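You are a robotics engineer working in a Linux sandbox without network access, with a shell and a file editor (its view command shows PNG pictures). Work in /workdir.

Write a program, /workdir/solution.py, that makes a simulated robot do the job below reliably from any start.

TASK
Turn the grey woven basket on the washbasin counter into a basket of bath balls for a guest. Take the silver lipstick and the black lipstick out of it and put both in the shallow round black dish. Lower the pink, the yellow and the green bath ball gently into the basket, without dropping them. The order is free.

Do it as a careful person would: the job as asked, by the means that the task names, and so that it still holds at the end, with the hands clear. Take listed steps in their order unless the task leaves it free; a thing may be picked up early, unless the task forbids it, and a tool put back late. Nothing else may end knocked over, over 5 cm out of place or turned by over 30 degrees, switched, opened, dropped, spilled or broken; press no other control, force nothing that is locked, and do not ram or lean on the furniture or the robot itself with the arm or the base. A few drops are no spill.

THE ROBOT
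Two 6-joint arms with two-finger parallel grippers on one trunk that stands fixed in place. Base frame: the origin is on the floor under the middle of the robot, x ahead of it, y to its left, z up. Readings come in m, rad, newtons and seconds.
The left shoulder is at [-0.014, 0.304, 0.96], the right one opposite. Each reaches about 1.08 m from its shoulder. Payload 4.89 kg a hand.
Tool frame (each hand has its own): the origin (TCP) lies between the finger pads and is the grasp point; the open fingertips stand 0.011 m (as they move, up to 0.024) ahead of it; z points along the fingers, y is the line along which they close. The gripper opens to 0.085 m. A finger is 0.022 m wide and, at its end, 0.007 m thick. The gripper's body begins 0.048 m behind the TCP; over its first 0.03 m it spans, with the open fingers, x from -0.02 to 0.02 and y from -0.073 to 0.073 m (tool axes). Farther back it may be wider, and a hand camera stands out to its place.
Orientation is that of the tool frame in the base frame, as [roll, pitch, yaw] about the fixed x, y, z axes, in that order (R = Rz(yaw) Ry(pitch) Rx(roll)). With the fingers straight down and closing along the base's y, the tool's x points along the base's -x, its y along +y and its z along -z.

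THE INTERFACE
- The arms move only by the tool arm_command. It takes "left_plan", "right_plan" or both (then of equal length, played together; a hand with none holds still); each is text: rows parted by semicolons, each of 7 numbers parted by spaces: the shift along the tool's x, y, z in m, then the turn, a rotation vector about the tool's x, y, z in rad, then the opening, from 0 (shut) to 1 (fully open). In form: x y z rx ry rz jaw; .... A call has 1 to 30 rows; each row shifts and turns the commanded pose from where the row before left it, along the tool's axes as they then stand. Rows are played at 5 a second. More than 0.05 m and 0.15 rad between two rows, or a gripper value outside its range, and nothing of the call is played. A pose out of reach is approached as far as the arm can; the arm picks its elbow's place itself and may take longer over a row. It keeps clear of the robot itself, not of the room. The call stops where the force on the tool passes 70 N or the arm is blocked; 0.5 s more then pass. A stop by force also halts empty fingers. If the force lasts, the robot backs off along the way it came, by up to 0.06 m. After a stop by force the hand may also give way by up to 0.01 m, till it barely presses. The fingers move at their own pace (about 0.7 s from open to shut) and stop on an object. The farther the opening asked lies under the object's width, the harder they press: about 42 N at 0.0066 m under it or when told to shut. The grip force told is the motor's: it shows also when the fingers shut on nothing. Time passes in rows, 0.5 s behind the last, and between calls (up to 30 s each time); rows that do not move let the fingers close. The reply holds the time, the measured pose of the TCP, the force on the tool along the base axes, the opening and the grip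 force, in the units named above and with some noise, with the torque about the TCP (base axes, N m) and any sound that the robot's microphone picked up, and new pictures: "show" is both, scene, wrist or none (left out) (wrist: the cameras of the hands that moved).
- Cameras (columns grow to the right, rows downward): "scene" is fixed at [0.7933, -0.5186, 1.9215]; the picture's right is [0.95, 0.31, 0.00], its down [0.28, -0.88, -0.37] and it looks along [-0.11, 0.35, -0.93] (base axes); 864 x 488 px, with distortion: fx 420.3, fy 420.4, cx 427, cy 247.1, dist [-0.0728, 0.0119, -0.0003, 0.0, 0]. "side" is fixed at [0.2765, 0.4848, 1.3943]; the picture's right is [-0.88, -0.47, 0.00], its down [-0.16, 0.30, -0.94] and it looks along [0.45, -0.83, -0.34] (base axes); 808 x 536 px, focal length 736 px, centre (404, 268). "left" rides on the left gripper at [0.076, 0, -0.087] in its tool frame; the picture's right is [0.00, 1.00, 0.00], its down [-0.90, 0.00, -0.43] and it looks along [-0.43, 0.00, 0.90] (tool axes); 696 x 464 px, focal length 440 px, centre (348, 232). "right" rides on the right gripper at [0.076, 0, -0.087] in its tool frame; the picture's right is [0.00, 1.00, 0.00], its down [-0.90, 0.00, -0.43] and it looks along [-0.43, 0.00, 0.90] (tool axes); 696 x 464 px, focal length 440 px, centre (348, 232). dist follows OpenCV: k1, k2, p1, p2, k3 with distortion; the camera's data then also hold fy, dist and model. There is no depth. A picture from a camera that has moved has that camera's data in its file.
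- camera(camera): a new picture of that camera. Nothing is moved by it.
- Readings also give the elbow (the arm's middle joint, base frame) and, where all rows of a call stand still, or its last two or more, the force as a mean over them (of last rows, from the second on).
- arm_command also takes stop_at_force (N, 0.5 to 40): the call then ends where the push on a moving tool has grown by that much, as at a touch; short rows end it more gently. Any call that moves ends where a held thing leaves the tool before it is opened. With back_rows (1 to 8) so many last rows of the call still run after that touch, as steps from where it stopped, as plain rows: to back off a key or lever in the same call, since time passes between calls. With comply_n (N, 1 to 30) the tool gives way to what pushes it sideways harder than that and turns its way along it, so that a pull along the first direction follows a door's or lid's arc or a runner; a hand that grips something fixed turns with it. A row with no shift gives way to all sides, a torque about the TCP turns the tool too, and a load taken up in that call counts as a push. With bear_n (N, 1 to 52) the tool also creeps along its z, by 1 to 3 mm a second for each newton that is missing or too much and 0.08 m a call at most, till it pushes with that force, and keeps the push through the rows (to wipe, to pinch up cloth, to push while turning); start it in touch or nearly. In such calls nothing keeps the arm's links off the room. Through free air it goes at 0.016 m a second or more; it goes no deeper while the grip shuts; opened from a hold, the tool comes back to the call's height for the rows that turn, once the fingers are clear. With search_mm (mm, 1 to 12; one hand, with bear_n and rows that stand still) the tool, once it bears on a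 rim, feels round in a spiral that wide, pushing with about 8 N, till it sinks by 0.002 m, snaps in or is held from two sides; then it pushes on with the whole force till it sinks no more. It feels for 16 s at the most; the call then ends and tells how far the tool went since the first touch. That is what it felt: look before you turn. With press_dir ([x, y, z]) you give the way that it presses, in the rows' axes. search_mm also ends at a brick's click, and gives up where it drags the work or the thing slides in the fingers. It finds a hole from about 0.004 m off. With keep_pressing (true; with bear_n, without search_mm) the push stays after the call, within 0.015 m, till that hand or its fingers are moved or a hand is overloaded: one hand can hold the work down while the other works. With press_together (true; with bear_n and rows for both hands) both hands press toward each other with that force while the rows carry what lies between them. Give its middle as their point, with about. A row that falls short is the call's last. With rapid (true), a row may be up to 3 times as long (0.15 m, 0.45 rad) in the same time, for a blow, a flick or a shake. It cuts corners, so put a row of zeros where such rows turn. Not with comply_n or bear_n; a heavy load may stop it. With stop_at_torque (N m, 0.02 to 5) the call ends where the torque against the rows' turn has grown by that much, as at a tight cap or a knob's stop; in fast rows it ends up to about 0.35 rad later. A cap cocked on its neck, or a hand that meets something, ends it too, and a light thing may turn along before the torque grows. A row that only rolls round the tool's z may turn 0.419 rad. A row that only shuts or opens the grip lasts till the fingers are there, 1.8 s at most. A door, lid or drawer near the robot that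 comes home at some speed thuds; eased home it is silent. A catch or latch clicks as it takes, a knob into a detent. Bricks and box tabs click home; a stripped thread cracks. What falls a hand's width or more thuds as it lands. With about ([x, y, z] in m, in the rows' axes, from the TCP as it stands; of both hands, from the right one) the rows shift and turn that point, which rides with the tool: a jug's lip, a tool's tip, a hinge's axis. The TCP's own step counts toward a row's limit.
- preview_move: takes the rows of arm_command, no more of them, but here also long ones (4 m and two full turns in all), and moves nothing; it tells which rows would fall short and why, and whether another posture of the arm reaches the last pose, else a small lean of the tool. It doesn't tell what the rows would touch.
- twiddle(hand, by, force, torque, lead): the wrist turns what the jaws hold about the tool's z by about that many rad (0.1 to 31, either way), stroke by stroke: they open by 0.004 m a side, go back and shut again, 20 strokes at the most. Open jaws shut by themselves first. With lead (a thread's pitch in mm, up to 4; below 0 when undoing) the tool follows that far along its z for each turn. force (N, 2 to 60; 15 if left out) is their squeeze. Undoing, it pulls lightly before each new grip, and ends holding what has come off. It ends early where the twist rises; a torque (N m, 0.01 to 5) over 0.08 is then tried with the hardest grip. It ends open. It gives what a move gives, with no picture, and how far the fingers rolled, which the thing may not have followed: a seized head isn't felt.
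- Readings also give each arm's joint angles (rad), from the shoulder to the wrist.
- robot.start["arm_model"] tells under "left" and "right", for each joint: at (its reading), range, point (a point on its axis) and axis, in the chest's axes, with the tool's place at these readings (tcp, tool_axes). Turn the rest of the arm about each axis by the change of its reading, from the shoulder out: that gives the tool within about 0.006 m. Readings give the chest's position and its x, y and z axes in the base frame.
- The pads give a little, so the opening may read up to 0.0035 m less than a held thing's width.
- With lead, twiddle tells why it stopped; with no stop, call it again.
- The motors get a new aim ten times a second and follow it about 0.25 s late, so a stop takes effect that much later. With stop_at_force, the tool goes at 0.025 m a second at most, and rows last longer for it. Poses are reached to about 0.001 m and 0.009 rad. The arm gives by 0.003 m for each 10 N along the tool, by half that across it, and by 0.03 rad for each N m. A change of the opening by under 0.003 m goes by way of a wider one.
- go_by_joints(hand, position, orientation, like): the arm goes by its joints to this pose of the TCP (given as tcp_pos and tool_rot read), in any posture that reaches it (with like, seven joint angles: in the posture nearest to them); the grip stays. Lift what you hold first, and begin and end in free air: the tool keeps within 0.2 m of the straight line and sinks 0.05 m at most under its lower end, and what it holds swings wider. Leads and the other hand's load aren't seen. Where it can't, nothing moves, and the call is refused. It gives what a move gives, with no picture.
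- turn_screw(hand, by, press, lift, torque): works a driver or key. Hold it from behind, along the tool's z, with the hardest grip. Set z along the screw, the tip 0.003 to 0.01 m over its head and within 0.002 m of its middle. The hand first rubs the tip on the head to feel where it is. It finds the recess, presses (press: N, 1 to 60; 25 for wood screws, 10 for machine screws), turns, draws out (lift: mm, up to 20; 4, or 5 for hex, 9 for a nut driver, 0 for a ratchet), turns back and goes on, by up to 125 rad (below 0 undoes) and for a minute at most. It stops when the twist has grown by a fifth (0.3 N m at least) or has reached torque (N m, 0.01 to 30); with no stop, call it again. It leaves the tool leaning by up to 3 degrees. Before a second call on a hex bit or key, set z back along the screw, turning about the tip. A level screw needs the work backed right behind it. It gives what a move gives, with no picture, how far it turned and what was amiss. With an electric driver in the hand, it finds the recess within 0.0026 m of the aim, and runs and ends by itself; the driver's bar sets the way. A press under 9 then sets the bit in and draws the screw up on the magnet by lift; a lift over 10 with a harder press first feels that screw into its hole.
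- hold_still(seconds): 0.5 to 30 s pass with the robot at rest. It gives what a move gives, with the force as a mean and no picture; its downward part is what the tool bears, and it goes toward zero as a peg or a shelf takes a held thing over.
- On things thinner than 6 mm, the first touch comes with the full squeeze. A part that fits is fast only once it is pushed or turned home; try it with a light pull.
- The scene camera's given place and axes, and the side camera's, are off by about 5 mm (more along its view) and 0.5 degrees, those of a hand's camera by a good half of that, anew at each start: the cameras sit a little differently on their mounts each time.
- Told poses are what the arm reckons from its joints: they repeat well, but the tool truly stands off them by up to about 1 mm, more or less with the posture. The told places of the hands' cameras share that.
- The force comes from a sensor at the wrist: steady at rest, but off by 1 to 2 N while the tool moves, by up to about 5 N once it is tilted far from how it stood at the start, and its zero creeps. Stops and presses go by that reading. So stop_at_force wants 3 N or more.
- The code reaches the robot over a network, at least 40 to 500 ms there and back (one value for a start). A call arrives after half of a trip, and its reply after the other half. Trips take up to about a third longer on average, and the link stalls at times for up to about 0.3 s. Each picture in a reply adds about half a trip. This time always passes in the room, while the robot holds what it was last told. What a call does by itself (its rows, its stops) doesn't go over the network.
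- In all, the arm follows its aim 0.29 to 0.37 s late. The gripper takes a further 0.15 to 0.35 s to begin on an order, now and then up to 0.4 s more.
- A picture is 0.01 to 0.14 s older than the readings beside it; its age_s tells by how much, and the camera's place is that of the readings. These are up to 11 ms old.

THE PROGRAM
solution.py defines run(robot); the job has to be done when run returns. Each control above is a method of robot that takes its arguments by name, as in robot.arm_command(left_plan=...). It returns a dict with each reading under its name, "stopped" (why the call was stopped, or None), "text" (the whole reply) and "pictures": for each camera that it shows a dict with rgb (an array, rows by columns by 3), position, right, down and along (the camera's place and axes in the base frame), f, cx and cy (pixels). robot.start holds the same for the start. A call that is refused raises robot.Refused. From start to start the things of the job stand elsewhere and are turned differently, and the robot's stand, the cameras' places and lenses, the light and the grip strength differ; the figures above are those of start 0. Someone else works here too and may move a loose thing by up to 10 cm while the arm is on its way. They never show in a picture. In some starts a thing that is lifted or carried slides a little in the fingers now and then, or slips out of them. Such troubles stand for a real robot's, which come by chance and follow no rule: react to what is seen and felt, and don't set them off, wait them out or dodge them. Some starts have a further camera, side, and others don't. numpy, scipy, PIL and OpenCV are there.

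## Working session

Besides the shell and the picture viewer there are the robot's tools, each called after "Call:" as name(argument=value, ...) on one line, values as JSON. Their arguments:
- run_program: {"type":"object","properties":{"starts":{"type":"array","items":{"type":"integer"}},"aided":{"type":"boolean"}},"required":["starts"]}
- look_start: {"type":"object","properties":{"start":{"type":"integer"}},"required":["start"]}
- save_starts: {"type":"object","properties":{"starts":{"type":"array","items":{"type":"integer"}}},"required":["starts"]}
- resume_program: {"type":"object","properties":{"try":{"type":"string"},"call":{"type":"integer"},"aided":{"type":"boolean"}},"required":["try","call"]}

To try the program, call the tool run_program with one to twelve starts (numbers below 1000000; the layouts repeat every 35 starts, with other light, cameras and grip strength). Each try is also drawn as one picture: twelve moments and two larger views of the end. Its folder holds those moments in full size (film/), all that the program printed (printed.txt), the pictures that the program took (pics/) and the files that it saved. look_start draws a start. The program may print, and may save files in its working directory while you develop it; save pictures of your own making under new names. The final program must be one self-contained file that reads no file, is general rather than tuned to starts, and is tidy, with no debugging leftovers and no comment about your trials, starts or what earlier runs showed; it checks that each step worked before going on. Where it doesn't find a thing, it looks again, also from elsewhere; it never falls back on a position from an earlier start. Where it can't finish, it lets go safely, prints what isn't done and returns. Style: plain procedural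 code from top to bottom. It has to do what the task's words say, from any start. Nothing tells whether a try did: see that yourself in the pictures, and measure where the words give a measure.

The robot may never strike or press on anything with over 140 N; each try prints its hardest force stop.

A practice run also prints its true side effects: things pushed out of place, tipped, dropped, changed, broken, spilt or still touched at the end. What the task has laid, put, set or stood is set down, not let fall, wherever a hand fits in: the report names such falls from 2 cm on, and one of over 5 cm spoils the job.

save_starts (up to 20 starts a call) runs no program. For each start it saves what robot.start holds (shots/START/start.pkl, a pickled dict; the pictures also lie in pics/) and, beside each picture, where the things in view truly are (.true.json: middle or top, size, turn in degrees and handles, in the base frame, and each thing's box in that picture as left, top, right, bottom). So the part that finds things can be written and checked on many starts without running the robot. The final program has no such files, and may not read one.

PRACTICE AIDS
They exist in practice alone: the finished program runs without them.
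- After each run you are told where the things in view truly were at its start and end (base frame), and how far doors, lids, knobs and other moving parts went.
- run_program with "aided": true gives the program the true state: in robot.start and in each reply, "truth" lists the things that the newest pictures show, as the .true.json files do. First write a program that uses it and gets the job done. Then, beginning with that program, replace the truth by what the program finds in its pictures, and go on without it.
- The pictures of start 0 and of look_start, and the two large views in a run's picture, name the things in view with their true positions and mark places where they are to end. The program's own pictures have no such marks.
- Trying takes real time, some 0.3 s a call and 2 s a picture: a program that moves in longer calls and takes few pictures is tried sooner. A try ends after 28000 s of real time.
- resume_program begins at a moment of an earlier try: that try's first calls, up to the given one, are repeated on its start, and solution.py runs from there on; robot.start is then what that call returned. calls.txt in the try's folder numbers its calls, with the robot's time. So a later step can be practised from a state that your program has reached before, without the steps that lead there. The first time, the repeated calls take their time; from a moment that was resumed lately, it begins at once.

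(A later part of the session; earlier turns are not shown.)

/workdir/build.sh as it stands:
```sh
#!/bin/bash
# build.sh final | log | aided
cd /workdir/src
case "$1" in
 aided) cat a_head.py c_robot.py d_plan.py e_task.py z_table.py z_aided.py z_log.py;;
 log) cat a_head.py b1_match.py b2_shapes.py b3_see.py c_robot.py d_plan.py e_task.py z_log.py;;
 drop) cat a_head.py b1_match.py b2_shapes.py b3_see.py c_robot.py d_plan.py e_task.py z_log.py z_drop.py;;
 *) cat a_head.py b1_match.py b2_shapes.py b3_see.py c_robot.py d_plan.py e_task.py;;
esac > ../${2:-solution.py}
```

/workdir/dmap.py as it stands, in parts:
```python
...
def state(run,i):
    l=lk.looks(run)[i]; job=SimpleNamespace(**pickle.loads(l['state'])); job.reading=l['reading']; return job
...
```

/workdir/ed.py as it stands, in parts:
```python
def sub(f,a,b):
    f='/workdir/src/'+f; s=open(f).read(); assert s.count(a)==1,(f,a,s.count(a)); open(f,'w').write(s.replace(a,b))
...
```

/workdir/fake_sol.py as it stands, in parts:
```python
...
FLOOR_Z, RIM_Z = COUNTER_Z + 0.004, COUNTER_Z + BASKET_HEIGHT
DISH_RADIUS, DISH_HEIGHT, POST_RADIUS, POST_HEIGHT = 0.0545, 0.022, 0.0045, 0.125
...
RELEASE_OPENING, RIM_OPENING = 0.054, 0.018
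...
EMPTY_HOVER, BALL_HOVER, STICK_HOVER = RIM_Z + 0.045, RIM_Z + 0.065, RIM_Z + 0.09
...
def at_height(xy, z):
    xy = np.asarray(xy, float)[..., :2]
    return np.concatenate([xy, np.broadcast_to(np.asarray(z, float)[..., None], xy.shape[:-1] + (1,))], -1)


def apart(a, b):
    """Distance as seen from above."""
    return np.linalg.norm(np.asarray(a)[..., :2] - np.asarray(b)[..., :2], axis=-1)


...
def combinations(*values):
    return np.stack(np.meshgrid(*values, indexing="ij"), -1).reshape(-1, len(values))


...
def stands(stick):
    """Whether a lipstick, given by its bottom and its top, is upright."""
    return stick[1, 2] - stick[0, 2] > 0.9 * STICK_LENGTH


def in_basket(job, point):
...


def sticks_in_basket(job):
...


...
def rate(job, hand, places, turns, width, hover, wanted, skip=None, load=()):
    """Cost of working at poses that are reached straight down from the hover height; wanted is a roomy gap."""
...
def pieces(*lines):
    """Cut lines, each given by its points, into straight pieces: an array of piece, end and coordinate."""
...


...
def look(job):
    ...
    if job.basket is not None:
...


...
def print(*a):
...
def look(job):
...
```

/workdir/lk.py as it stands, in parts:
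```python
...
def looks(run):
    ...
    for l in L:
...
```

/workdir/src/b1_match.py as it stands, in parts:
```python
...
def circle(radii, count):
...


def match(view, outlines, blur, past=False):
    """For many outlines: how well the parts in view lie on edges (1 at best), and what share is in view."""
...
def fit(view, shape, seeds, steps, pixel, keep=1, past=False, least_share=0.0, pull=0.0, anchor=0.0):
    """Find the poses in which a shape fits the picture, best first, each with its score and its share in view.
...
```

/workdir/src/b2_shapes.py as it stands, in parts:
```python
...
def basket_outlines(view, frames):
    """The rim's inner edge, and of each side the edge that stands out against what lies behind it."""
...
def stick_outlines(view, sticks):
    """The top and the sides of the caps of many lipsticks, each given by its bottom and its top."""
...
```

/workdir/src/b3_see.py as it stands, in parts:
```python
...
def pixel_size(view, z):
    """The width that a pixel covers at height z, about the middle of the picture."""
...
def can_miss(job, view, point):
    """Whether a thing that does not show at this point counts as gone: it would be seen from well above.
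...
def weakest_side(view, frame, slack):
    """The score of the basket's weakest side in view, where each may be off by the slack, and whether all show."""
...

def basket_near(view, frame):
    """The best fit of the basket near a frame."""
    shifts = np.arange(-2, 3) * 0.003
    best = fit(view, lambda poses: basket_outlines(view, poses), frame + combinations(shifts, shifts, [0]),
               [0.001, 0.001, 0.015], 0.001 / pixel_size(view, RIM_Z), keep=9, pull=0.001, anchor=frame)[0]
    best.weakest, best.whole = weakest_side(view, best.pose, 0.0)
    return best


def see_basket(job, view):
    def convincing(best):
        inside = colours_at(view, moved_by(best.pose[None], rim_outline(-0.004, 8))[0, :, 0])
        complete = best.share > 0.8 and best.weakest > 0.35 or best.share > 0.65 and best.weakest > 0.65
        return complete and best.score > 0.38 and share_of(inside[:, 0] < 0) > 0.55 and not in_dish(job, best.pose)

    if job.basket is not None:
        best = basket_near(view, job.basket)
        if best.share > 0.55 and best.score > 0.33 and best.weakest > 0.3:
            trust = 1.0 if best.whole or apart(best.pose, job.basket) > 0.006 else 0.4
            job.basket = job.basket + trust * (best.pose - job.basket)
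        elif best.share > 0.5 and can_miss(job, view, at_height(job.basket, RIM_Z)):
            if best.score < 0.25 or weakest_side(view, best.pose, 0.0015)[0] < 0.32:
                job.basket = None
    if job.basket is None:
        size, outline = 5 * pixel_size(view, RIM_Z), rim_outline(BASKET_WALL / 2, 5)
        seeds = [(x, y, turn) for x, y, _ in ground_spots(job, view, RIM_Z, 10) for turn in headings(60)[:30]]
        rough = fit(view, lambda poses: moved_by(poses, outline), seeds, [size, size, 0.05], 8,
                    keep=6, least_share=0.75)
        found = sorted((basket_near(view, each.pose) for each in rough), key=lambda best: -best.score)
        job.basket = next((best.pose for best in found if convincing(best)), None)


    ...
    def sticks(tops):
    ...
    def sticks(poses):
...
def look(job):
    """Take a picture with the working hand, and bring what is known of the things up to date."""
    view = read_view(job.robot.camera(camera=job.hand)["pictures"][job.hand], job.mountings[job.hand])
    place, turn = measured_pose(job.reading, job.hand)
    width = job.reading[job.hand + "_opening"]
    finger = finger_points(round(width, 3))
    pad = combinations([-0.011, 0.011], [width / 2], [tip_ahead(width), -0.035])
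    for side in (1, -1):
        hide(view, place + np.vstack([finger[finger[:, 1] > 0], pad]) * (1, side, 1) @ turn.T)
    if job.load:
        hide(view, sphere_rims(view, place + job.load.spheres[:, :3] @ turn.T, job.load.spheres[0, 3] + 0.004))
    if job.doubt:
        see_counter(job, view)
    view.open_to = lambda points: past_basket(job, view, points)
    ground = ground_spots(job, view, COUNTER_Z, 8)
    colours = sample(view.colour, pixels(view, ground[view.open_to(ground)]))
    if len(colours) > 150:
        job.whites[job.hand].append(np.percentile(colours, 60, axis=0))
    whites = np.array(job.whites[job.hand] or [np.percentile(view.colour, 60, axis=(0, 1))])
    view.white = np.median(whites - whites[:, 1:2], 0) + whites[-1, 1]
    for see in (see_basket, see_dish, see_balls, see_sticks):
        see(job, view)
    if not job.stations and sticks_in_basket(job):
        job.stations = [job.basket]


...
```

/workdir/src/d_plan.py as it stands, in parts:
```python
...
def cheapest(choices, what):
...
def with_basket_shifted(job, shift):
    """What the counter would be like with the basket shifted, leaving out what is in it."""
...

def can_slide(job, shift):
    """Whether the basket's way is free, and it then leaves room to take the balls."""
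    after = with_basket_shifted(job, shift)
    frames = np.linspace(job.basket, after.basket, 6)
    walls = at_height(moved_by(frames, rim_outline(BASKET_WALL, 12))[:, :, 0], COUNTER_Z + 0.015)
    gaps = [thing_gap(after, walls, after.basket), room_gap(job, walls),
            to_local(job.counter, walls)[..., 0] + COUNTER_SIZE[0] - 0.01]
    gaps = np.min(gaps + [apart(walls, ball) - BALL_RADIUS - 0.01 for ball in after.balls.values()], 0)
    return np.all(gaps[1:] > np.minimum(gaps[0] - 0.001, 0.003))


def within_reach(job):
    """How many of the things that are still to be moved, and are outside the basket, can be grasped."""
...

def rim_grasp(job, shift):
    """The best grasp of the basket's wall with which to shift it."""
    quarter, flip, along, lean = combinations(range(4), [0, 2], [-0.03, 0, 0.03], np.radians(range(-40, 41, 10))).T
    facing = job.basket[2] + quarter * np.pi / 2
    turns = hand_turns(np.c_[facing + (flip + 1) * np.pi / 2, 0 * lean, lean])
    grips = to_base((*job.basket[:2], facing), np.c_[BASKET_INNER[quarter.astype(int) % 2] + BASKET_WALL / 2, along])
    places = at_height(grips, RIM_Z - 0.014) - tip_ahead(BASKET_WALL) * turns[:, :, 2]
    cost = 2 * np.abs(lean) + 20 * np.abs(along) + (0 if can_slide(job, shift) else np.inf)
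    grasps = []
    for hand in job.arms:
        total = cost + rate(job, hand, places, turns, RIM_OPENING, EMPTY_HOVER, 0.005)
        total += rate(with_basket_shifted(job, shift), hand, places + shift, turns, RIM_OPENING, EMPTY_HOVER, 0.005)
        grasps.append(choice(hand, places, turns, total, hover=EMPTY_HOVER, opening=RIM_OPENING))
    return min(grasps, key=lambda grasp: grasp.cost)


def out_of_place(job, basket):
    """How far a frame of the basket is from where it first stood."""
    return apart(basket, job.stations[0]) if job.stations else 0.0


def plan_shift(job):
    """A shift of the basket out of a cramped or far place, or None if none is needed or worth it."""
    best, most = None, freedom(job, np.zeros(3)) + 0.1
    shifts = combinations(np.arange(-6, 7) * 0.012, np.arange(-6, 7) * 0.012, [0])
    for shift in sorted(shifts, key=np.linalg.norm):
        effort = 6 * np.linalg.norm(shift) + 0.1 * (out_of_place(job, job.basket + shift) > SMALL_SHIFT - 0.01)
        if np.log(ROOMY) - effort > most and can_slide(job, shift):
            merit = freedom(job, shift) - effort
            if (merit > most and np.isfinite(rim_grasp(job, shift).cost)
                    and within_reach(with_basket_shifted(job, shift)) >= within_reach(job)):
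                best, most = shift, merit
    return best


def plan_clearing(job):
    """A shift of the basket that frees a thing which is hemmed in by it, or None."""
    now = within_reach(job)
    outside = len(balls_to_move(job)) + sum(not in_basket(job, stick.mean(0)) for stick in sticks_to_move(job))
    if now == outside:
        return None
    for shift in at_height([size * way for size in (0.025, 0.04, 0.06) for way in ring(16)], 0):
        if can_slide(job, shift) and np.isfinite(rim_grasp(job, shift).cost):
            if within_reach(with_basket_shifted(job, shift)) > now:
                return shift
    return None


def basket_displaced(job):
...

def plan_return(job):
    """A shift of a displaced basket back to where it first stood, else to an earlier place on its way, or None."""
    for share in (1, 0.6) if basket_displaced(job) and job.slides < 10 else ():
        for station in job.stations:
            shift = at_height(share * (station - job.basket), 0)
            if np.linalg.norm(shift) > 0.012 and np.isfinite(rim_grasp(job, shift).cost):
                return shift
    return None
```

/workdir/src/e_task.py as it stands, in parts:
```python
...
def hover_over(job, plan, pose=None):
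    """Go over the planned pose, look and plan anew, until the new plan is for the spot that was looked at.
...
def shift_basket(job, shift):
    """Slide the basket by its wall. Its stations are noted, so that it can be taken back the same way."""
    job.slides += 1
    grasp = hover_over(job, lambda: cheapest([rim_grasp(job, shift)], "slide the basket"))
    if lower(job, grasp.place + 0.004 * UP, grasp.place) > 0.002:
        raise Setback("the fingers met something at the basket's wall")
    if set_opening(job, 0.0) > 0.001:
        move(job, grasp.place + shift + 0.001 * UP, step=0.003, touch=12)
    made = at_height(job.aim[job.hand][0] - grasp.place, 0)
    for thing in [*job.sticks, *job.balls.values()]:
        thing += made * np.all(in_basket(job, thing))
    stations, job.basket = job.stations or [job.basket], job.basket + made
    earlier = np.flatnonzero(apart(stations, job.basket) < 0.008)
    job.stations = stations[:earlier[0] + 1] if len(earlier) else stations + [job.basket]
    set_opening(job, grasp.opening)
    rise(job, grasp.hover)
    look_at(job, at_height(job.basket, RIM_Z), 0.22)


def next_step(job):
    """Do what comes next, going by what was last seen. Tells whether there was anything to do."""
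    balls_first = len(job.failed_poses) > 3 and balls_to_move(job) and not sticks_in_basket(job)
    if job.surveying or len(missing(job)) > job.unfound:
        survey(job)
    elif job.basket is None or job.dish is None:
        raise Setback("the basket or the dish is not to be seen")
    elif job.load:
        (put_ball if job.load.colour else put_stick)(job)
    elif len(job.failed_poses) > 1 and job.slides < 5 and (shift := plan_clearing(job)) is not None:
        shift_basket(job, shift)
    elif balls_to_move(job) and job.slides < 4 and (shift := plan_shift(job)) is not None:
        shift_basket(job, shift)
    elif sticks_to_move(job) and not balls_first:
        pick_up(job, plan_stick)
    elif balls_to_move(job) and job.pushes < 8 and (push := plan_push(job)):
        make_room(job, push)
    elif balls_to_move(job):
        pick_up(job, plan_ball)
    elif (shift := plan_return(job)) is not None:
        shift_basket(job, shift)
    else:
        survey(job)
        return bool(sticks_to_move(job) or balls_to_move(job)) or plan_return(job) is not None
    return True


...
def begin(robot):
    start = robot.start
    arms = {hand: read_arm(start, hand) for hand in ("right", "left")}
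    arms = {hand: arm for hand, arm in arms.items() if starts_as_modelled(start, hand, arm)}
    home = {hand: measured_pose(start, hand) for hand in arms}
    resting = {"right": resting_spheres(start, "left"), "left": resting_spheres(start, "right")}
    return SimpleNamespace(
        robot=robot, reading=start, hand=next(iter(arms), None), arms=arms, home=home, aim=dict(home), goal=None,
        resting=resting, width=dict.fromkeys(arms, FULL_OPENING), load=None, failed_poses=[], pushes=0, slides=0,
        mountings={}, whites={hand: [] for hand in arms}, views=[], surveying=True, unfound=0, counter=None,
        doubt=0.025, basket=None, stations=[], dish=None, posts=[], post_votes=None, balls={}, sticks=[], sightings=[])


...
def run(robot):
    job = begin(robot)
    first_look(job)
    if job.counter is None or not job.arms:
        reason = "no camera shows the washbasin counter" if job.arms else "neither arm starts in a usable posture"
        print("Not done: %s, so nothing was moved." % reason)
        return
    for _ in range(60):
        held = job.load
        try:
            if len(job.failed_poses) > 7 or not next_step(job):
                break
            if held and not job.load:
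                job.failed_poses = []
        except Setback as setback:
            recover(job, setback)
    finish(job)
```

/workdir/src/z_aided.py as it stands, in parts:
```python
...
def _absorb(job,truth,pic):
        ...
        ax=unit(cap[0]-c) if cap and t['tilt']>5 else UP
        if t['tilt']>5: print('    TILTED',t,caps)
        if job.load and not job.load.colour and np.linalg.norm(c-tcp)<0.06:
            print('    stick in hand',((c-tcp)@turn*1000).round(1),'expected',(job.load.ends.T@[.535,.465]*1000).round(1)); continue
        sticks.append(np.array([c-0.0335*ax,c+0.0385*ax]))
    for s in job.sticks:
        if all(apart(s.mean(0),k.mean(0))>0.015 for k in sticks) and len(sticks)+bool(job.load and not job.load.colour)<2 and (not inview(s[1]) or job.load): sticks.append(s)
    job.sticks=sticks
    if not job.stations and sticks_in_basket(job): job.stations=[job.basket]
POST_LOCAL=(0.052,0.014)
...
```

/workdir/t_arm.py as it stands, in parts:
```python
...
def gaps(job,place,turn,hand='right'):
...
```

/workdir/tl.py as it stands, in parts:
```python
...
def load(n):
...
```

```bash
cd /workdir && cat ed.py && cp -r src src_v2 && cat > e1.py <<'E'
from ed import *
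sub('b3_see.py','''def basket_near(view, frame):
    """The best fit of the basket near a frame."""
    shifts = np.arange(-2, 3) * 0.003
    best = fit(view, lambda poses: basket_outlines(view, poses), frame + combinations(shifts, shifts, [0]),
               [0.001, 0.001, 0.015], 0.001 / pixel_size(view, RIM_Z), keep=9, pull=0.001, anchor=frame)[0]
''','''def basket_near(view, frame, reach=0.006, pull=0.001):
    """The best fit of the basket near a frame."""
    shifts = np.arange(-reach, reach + 0.001, 0.003)
    best = fit(view, lambda poses: basket_outlines(view, poses), frame + combinations(shifts, shifts, [0]),
               [0.001, 0.001, 0.015], 0.001 / pixel_size(view, RIM_Z), keep=9, pull=pull, anchor=frame)[0]
''')
sub('b3_see.py','''        best = basket_near(view, job.basket)
        if best.share > 0.55 and best.score > 0.33 and best.weakest > 0.3:
            trust = 1.0 if best.whole or apart(best.pose, job.basket) > 0.006 else 0.4
            job.basket = job.basket + trust * (best.pose - job.basket)
        elif best.share > 0.5 and can_miss(job, view, at_height(job.basket, RIM_Z)):
            if best.score < 0.25 or weakest_side(view, best.pose, 0.0015)[0] < 0.32:
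                job.basket = None
''','''        near, further = basket_near(view, job.basket), basket_near(view, job.basket, reach=0.024, pull=0.0)
        moved = further.score > max(near.score + 0.1, 0.4) and further.share > 0.3 and further.weakest > 0.3
        best = further if moved else near
        if best.share > 0.55 and best.score > 0.33 and best.weakest > 0.3:
            trust = 1.0 if best.whole or apart(best.pose, job.basket) > 0.006 else 0.4
            job.basket = job.basket + trust * (best.pose - job.basket)
        elif can_miss(job, view, at_height(job.basket, RIM_Z)):
            if moved or best.share > 0.5 and (best.score < 0.25 or weakest_side(view, best.pose, 0.0015)[0] < 0.32):
                job.basket = None
''')
sub('b3_see.py','''    if not job.stations and sticks_in_basket(job):
        job.stations = [job.basket]
''','''    if job.basket_home is None and sticks_in_basket(job):
        job.basket_home = job.basket
''')
sub('z_aided.py','if not job.stations and sticks_in_basket(job): job.stations=[job.basket]','if job.basket_home is None and sticks_in_basket(job): job.basket_home=job.basket')
sub('d_plan.py','''def can_slide(job, shift):''','''def can_slide(job, shift, leeway=0.0):''')
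sub('d_plan.py','''COUNTER_SIZE[0] - 0.01]''','''COUNTER_SIZE[0] - 0.03]''')
sub('d_plan.py','''np.all(gaps[1:] > np.minimum(''','''np.all(gaps[1:] + leeway > np.minimum(''')
sub('d_plan.py','''def rim_grasp(job, shift):
    """The best grasp of the basket's wall with which to shift it."""
''','''def rim_grasp(job, shift, leeway=0.0):
    """The best grasp of the basket's wall with which to shift it, or None if that shift cannot be made."""
    if not can_slide(job, shift, leeway):
        return None
''')
sub('d_plan.py''',''' + 20 * np.abs(along) + (0 if can_slide(job, shift) else np.inf)''',''' + 20 * np.abs(along)''')
sub('d_plan.py','''    return min(grasps, key=lambda grasp: grasp.cost)


def out_of''','''    return min((grasp for grasp in grasps if np.isfinite(grasp.cost)), key=lambda grasp: grasp.cost, default=None)


def out_of''')
sub('d_plan.py','''apart(basket, job.stations[0]) if job.stations else 0.0''','''0.0 if job.basket_home is None else apart(basket, job.basket_home)''')
sub('d_plan.py','''            if (merit > most and np.isfinite(rim_grasp(job, shift).cost)
''','''            if (merit > most and rim_grasp(job, shift)
''')
sub('d_plan.py','''        if can_slide(job, shift) and np.isfinite(rim_grasp(job, shift).cost):
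            if within_reach(with_basket_shifted(job, shift)) > now:
                return shift
''','''        if rim_grasp(job, shift) and within_reach(with_basket_shifted(job, shift)) > now:
            return shift
''')
s=open('src/d_plan.py').read(); s=s[:s.index('def plan_return')]+'''def plan_return(job):
    """The shift that takes a displaced basket nearest to where it first stood, or None."""
    if not basket_displaced(job) or job.slides >= 8:
        return None
    offsets = combinations(np.arange(-15, 16) * 0.01, np.arange(-15, 16) * 0.01, [0])
    offsets = offsets[np.linalg.norm(offsets, axis=-1) < out_of_place(job, job.basket) - 0.01]
    shifts = (at_height(job.basket_home - job.basket, 0) + offset for offset in sorted(offsets, key=np.linalg.norm))
    return next((shift for shift in shifts if rim_grasp(job, shift)), None)
'''; open('src/d_plan.py','w').write(s)
sub('e_task.py','''    """Slide the basket by its wall. Its stations are noted, so that it can be taken back the same way."""
    job.slides += 1
    grasp = hover_over(job, lambda: cheapest([rim_grasp(job, shift)], "slide the basket"))
''','''    """Slide the basket by its wall, unless a closer look shows that the way is not free."""
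    job.slides += 1
    grasp = hover_over(job, lambda: rim_grasp(job, shift, leeway=0.002))
    if grasp is None:
        return
''')
sub('e_task.py','''    stations, job.basket = job.stations or [job.basket], job.basket + made
    earlier = np.flatnonzero(apart(stations, job.basket) < 0.008)
    job.stations = stations[:earlier[0] + 1] if len(earlier) else stations + [job.basket]
''','''    if job.basket_home is None:
        job.basket_home = job.basket
    job.basket = job.basket + made
''')
sub('e_task.py','job.slides < 4 and','job.slides < 3 and')
sub('e_task.py','job.pushes < 8 and','job.pushes < 6 and')
sub('e_task.py','''                job.failed_poses = []
''','''                job.failed_poses, job.pushes, job.slides = [], 0, 0
''')
sub('e_task.py','''        doubt=0.025, basket=None, stations=[], dish=None, posts=[], post_votes=None, balls={}, sticks=[], sightings=[])''','''        doubt=0.025, basket=None, basket_home=None, dish=None, posts=[], post_votes=None, balls={}, sticks=[],
        sightings=[])''')
E
python e1.py; diff -r src_v2 src | grep -c '^[<>]'; cat > r1.py <<'E'
from dmap import *
np.set_printoptions(precision=3,suppress=True,linewidth=200)
for i in (41,42):
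    job=state('031_start3528',i); job.basket_home=job.stations[0]; job.slides=0
    for _ in range(4):
        t=time.time(); s=plan_return(job)
        if s is None: break
        g=rim_grasp(job,s); print(i,job.basket,s,g.hand,g.cost,'%.1fs'%(time.time()-t)); job.basket=job.basket+s
        for b in job.balls.values(): b+=s
    print('end',out_of_place(job,job.basket))
E
python r1.py
```

```text
def sub(f,a,b):
    f='/workdir/src/'+f; s=open(f).read(); assert s.count(a)==1,(f,a,s.count(a)); open(f,'w').write(s.replace(a,b))
def cut(f,a,b,new):
    f='/workdir/src/'+f; s=open(f).read(); assert s.count(a)==1,(f,a,s.count(a)); i=s.index(a); j=s.index(b,i+1) if b else len(s); open(f,'w').write(s[:i]+new+s[j:])
80
41 [0.648 0.194 1.587] [0.142 0.077 0.   ] left 2.026005670233953 0.3s
end 0.014142135623730963
42 [0.648 0.194 1.574] [0.152 0.087 0.   ] left 2.6087122126382143 0.2s
end 0.020000000000000018
```

```bash
cd /workdir && cat > e1.py <<'E'
from ed import *
sub('d_plan.py','''        total += rate(with_basket_shifted(job, shift), hand, places + shift, turns, RIM_OPENING, EMPTY_HOVER, 0.005)
''','''        for part in (shift / 2, shift):
            total += rate(with_basket_shifted(job, part), hand, places + part, turns, RIM_OPENING, EMPTY_HOVER, 0.005)
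''')
E
python e1.py
cat > t_stale.py <<'E'
"""full look from a prior in which one thing is displaced, on logged looks with truth"""
import replay as RP, lk, tl, pickle, sys, glob, copy, numpy as np
from replay import *
rng=np.random.default_rng(int(sys.argv[1])); out=[]
RP.see_counter=lambda j,v:None; RP.see_balls=lambda j,v:None
F={n:getattr(RP,'see_'+n) for n in('basket','dish','sticks')}
def off():
    a=rng.uniform(0,6.3); r=rng.uniform(.005,.04); return np.array([r*np.cos(a),r*np.sin(a),0])
def probe(job,v):
    j=copy.deepcopy(SimpleNamespace(**{k:x for k,x in vars(job).items() if k!='robot'}))
    if j.basket is not None and (T:=tl.get(l['truth'],'woven basket')):
        e0=apart(j.basket,T[0]['centre']); k=copy.deepcopy(j); F['basket'](k,v)
        out.append(('basket0',run,i,e0,None if k.basket is None else apart(k.basket,T[0]['centre']),1))
        if e0<.004:
            k=copy.deepcopy(j); d=off(); k.basket=k.basket+d; sh=basket_near(v,k.basket,.0).share; cm=can_miss(k,v,at_height(k.basket,RIM_Z)); F['basket'](k,v)
            out.append(('basket',run,i,np.linalg.norm(d),None if k.basket is None else apart(k.basket,T[0]['centre']),sh*cm))
    if j.dish is not None and (T:=tl.get(l['truth'],'ring dish')) and apart(j.dish,T[0]['centre'])<.006 and i%2:
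        k=copy.deepcopy(j); d=off(); k.dish=k.dish+d[:2]; cm=can_miss(k,v,at_height(k.dish,.872))
        sh=match(v,pieces(at_height(k.dish+circle(DISH_RADIUS,48),.872))[None],1,True)[1][0]; F['dish'](k,v)
        out.append(('dish',run,i,np.linalg.norm(d),None if k.dish is None else apart(k.dish,j.dish),sh*cm))
    if j.sticks and stands(j.sticks[0]) and sticks_in_basket(j) and not j.load and len(j.sticks)==2:
        n=[n for n,s in enumerate(j.sticks) if in_basket(j,s.mean(0))][0]
        k=copy.deepcopy(j); d=off()*.6; k.sticks[n]=k.sticks[n]+d; cm=can_miss(k,v,k.sticks[n][1]); sh=match(v,stick_outlines(v,k.sticks[n][None]),1,True)[1][0]; F['sticks'](k,v)
        e=max([min(apart(s.mean(0),o.mean(0)) for o in j.sticks) for s in k.sticks]+[0])
        out.append(('stick',run,i,np.linalg.norm(d),None if len(k.sticks)<2 and e<.004 else e,sh*cm))
RP.see_basket=probe
for n in('see_dish','see_sticks'): setattr(RP,n,lambda j,v:None)
runs=[r.split('/')[1] for r in sorted(glob.glob('runs/*/looks.pkl')) if int(r[5:8])>=18][::-1][int(sys.argv[1])::2]
for run in runs:
    L=lk.looks(run)
    for i,l in enumerate(L):
        if l['camera'] not in('left','right') or not l['truth']: continue
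        job=SimpleNamespace(**{**dict(sightings=[]),**pickle.loads(l['state'])}); job.basket_home=1
        job.reading=l['reading']; job.robot=SimpleNamespace(camera=lambda camera:dict(pictures={camera:l['picture']}))
        look(job)
    pickle.dump(out,open('/tmp/stale%s.pkl'%sys.argv[1],'wb'))
print(len(out))
E
cat > t_stale2.py <<'E'
import pickle,numpy as np
O=pickle.load(open('/tmp/stale0.pkl','rb'))+pickle.load(open('/tmp/stale1.pkl','rb'))
R=[o for o in O if o[0]=='basket0']; print('basket0',len(R),'lost',[o[1:4] for o in R if o[4] is None],'bad',[(o[1],o[2],round(o[3],3),round(o[4],3)) for o in R if o[4] and o[4]>.005])
for k in ('basket','dish','stick'):
    for lo,hi in ((0,.008),(.008,.012),(.012,.018),(.018,.025),(.025,.05)):
        R=[o for o in O if o[0]==k and lo<=o[3]<hi and o[5]>.65]
        print(k,lo,hi,'n',len(R),'lost',sum(o[4] is None for o in R),'found',sum(o[4] is not None and o[4]<.005 for o in R),'stale',sum(o[4] is not None and o[4]>=.005 for o in R))
E
export OMP_NUM_THREADS=1; (timeout 560 python t_stale.py 0 > /tmp/w0.txt 2>&1 &  timeout 560 python t_stale.py 1 > /tmp/w1.txt 2>&1; wait); tail -n 5 /tmp/w0.txt /tmp/w1.txt; python t_stale2.py
```

```text
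==> /tmp/w0.txt <==
1580

==> /tmp/w1.txt <==
1570
basket0 1192 lost [('018_start52', 7, np.float64(0.0004091039871111353)), ('031_start3668', 25, np.float64(0.017549226182414893)), ('018_start60', 15, np.float64(0.10930315813295226))] bad [('021_start66', 12, np.float64(0.002), np.float64(0.006)), ('021_start66', 13, np.float64(0.006), np.float64(0.006)), ('021_start66', 14, np.float64(0.006), np.float64(0.006)), ('021_start66', 15, np.float64(0.006), np.float64(0.006)), ('021_start66', 16, np.float64(0.006), np.float64(0.006)), ('021_start66', 17, np.float64(0.006), np.float64(0.006)), ('031_start3668', 3, np.float64(0.004), np.float64(0.03)), ('031_start3668', 27, np.float64(0.007), np.float64(0.007)), ('031_start3668', 32, np.float64(0.014), np.float64(0.005)), ('031_start3668', 33, np.float64(0.005), np.float64(0.005)), ('026_start2111', 25, np.float64(0.002), np.float64(0.005)), ('018_start67', 22, np.float64(0.001), np.float64(0.008)), ('018_start60', 12, np.float64(0.043), np.float64(0.043)), ('018_start60', 13, np.float64(0.043), np.float64(0.011))]
basket 0 0.008 n 43 lost 0 found 42 stale 1
basket 0.008 0.012 n 44 lost 1 found 41 stale 2
basket 0.012 0.018 n 73 lost 2 found 65 stale 6
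basket 0.018 0.025 n 93 lost 5 found 85 stale 3
basket 0.025 0.05 n 185 lost 17 found 151 stale 17
dish 0 0.008 n 8 lost 0 found 7 stale 1
dish 0.008 0.012 n 18 lost 0 found 15 stale 3
dish 0.012 0.018 n 26 lost 2 found 14 stale 10
dish 0.018 0.025 n 20 lost 2 found 16 stale 2
dish 0.025 0.05 n 52 lost 2 found 44 stale 6
stick 0 0.008 n 34 lost 0 found 32 stale 2
stick 0.008 0.012 n 30 lost 1 found 27 stale 2
stick 0.012 0.018 n 33 lost 3 found 26 stale 4
stick 0.018 0.025 n 28 lost 4 found 19 stale 5
stick 0.025 0.05 n 0 lost 0 found 0 stale 0
```

```bash
cd /workdir && diff -r src_v2 src | grep -c '^[<>]' && cat > r3.py <<'E'
import pickle,numpy as np
O=pickle.load(open('/tmp/stale0.pkl','rb'))+pickle.load(open('/tmp/stale1.pkl','rb'))
for k in ('basket','dish','stick'):
    print(k,[(o[1][9:],o[2],round(o[3]*1e3),round(o[4]*1e3),round(float(o[5]),2)) for o in O if o[0]==k and o[5]>.65 and o[4] is not None and o[4]>=.005])
E
python r3.py
```

```text
83
basket [('3703', 19, 29, 28, 0.73), ('3703', 40, 13, 16, 0.84), ('3633', 3, 19, 26, 0.79), ('3633', 12, 11, 5, 0.7), ('3633', 20, 12, 6, 1.0), ('3633', 31, 33, 6, 0.82), ('3633', 34, 22, 12, 0.73), ('3633', 36, 34, 6, 0.68), ('3563', 7, 38, 29, 0.74), ('2128', 14, 38, 40, 0.67), ('2128', 25, 14, 5, 0.86), ('2128', 35, 15, 6, 0.88), ('2109', 22, 8, 6, 0.66), ('86', 3, 36, 16, 0.78), ('66', 28, 29, 6, 0.65), ('64', 14, 15, 6, 0.67), ('3668', 3, 20, 30, 0.75), ('3668', 14, 33, 34, 0.78), ('3533', 24, 33, 6, 0.73), ('3528', 19, 30, 36, 0.82), ('3528', 27, 32, 6, 1.0), ('3528', 35, 31, 33, 0.85), ('1008', 4, 36, 11, 0.69), ('1008', 17, 40, 33, 0.72), ('2111', 25, 34, 5, 0.85), ('1008', 30, 37, 37, 0.77), ('92', 3, 12, 10, 0.86), ('90', 20, 30, 7, 0.67), ('60', 30, 13, 6, 0.97)]
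dish [('3703', 41, 15, 11, 0.75), ('3563', 5, 8, 8, 0.92), ('3510', 19, 10, 6, 1.0), ('2109', 25, 18, 8, 0.96), ('2109', 27, 34, 7, 0.68), ('1016', 3, 14, 5, 1.0), ('89', 7, 39, 7, 0.89), ('69', 11, 13, 13, 0.87), ('52', 5, 14, 7, 1.0), ('3668', 17, 15, 15, 0.68), ('3528', 23, 37, 6, 1.0), ('3503', 3, 40, 5, 1.0), ('2120', 5, 16, 16, 0.85), ('2111', 19, 16, 8, 0.74), ('1042', 3, 17, 6, 1.0), ('1042', 27, 27, 5, 0.75), ('90', 21, 9, 9, 0.83), ('90', 25, 26, 6, 0.66), ('60', 5, 5, 6, 0.69), ('60', 13, 24, 5, 0.73), ('67', 9, 12, 12, 0.88), ('65', 3, 14, 14, 0.67)]
stick [('2128', 4, 13, 13, 1.0), ('2128', 7, 11, 11, 0.76), ('2128', 15, 19, 19, 1.0), ('2128', 11, 24, 24, 0.65), ('2115', 3, 15, 15, 0.94), ('1016', 3, 9, 9, 0.77), ('3668', 13, 20, 20, 0.78), ('3598', 14, 16, 16, 0.67), ('3533', 7, 13, 13, 0.77), ('3528', 4, 7, 7, 0.67), ('1042', 2, 23, 23, 0.71), ('92', 3, 8, 8, 1.0), ('62', 4, 22, 22, 0.73)]
```

```bash
cd /workdir && ./build.sh aided fake_sol.py && export OMP_NUM_THREADS=1 && (python fake.py 28 33 0 1 2 4 5 6 7 8 9 11 12 13 14 15 > /tmp/fa.txt 2>&1 & python fake.py 3 31 10 16 17 18 19 20 21 22 23 24 25 26 27 29 30 32 34 > /tmp/fb.txt 2>&1; wait); cat /tmp/fa.txt /tmp/fb.txt | cut -c1-200
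```

```text
28 cpu 85 sim 264 {'right', 'left'} falls [0, 0, 0, 18, 20, 12] [] Done: the lipsticks are in the dish, the balls in the basket.
33 cpu 29 sim 229 {'right'} falls [0, 0, 0, 0, 6, 5] [] Done: the lipsticks are in the dish, the balls in the basket.
0 cpu 21 sim 168 {'right'} falls [0, 0, 0, 7, 11] [] Done: the lipsticks are in the dish, the balls in the basket.
1 cpu 18 sim 166 {'right'} falls [0, 0, 0, 7, 11] [] Done: the lipsticks are in the dish, the balls in the basket.
2 cpu 21 sim 172 {'right'} falls [0, 0, 0, 7, 10] [] Done: the lipsticks are in the dish, the balls in the basket.
4 cpu 28 sim 176 {'right'} falls [0, 0, 0, 7, 10] [] Done: the lipsticks are in the dish, the balls in the basket.
5 cpu 20 sim 165 {'right'} falls [0, 0, 0, 7, 10] [] Done: the lipsticks are in the dish, the balls in the basket.
6 cpu 18 sim 164 {'right'} falls [0, 0, 0, 7, 11] [] Done: the lipsticks are in the dish, the balls in the basket.
7 cpu 20 sim 153 {'right'} falls [0, 0, 0, 7, 11] [] Done: the lipsticks are in the dish, the balls in the basket.
8 cpu 22 sim 161 {'right'} falls [0, 0, 0, 7, 11] [] Done: the lipsticks are in the dish, the balls in the basket.
9 cpu 18 sim 162 {'right'} falls [0, 0, 0, 7, 11] [] Done: the lipsticks are in the dish, the balls in the basket.
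11 cpu 21 sim 163 {'right'} falls [0, 0, 0, 7, 11] [] Done: the lipsticks are in the dish, the balls in the basket.
12 cpu 17 sim 161 {'right'} falls [0, 0, 0, 7, 11] [] Done: the lipsticks are in the dish, the balls in the basket.
13 cpu 17 sim 163 {'right'} falls [0, 0, 0, 7, 11] [] Done: the lipsticks are in the dish, the balls in the basket.
14 cpu 20 sim 157 {'right'} falls [0, 0, 0, 7, 11] [] Done: the lipsticks are in the dish, the balls in the basket.
15 cpu 20 sim 171 {'right'} falls [0, 0, 0, 7, 11] [] Done: the lipsticks are in the dish, the balls in the basket.
3 cpu 28 sim 221 {'right'} falls [0, 0, 0, 0, 6, 5] [] Done: the lipsticks are in the dish, the balls in the basket.
31 cpu 21 sim 195 {'right'} falls [0, 0, 0, 0, 7, 11] [] Done: the lipsticks are in the dish, the balls in the basket.
10 cpu 21 sim 190 {'right'} falls [0, 0, 0, 0, 5, 12] [] Done: the lipsticks are in the dish, the balls in the basket.
16 cpu 20 sim 163 {'right'} falls [0, 0, 0, 7, 11] [] Done: the lipsticks are in the dish, the balls in the basket.
17 cpu 20 sim 167 {'right'} falls [0, 0, 0, 7, 11] [] Done: the lipsticks are in the dish, the balls in the basket.
18 cpu 20 sim 162 {'right'} falls [0, 0, 0, 7, 11] [] Done: the lipsticks are in the dish, the balls in the basket.
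19 cpu 20 sim 165 {'right'} falls [0, 0, 0, 7, 11] [] Done: the lipsticks are in the dish, the balls in the basket.
20 cpu 19 sim 168 {'right'} falls [0, 0, 0, 7, 11] [] Done: the lipsticks are in the dish, the balls in the basket.
21 cpu 23 sim 160 {'right'} falls [0, 0, 0, 7, 11] [] Done: the lipsticks are in the dish, the balls in the basket.
22 cpu 20 sim 175 {'right'} falls [0, 0, 0, 7, 11] [] Done: the lipsticks are in the dish, the balls in the basket.
23 cpu 19 sim 157 {'right'} falls [0, 0, 0, 7, 11] [] Done: the lipsticks are in the dish, the balls in the basket.
24 cpu 20 sim 176 {'right'} falls [0, 0, 0, 7, 11] [] Done: the lipsticks are in the dish, the balls in the basket.
25 cpu 20 sim 173 {'right'} falls [0, 0, 0, 7, 11] [] Done: the lipsticks are in the dish, the balls in the basket.
26 cpu 22 sim 170 {'right'} falls [0, 0, 0, 0, 5] [] Done: the lipsticks are in the dish, the balls in the basket.
27 cpu 18 sim 158 {'right'} falls [0, 0, 0, 7, 11] [] Done: the lipsticks are in the dish, the balls in the basket.
29 cpu 20 sim 166 {'right'} falls [0, 0, 0, 7, 11] [] Done: the lipsticks are in the dish, the balls in the basket.
30 cpu 21 sim 157 {'right'} falls [0, 0, 0, 7, 11] [] Done: the lipsticks are in the dish, the balls in the basket.
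32 cpu 20 sim 167 {'right'} falls [0, 0, 0, 7, 11] [] Done: the lipsticks are in the dish, the balls in the basket.
34 cpu 19 sim 160 {'right'} falls [0, 0, 0, 7, 11] [] Done: the lipsticks are in the dish, the balls in the basket.
```

```bash
cd /workdir && ./build.sh log && python -m py_compile solution.py && grep -c truth solution.py
```

```text
2
```

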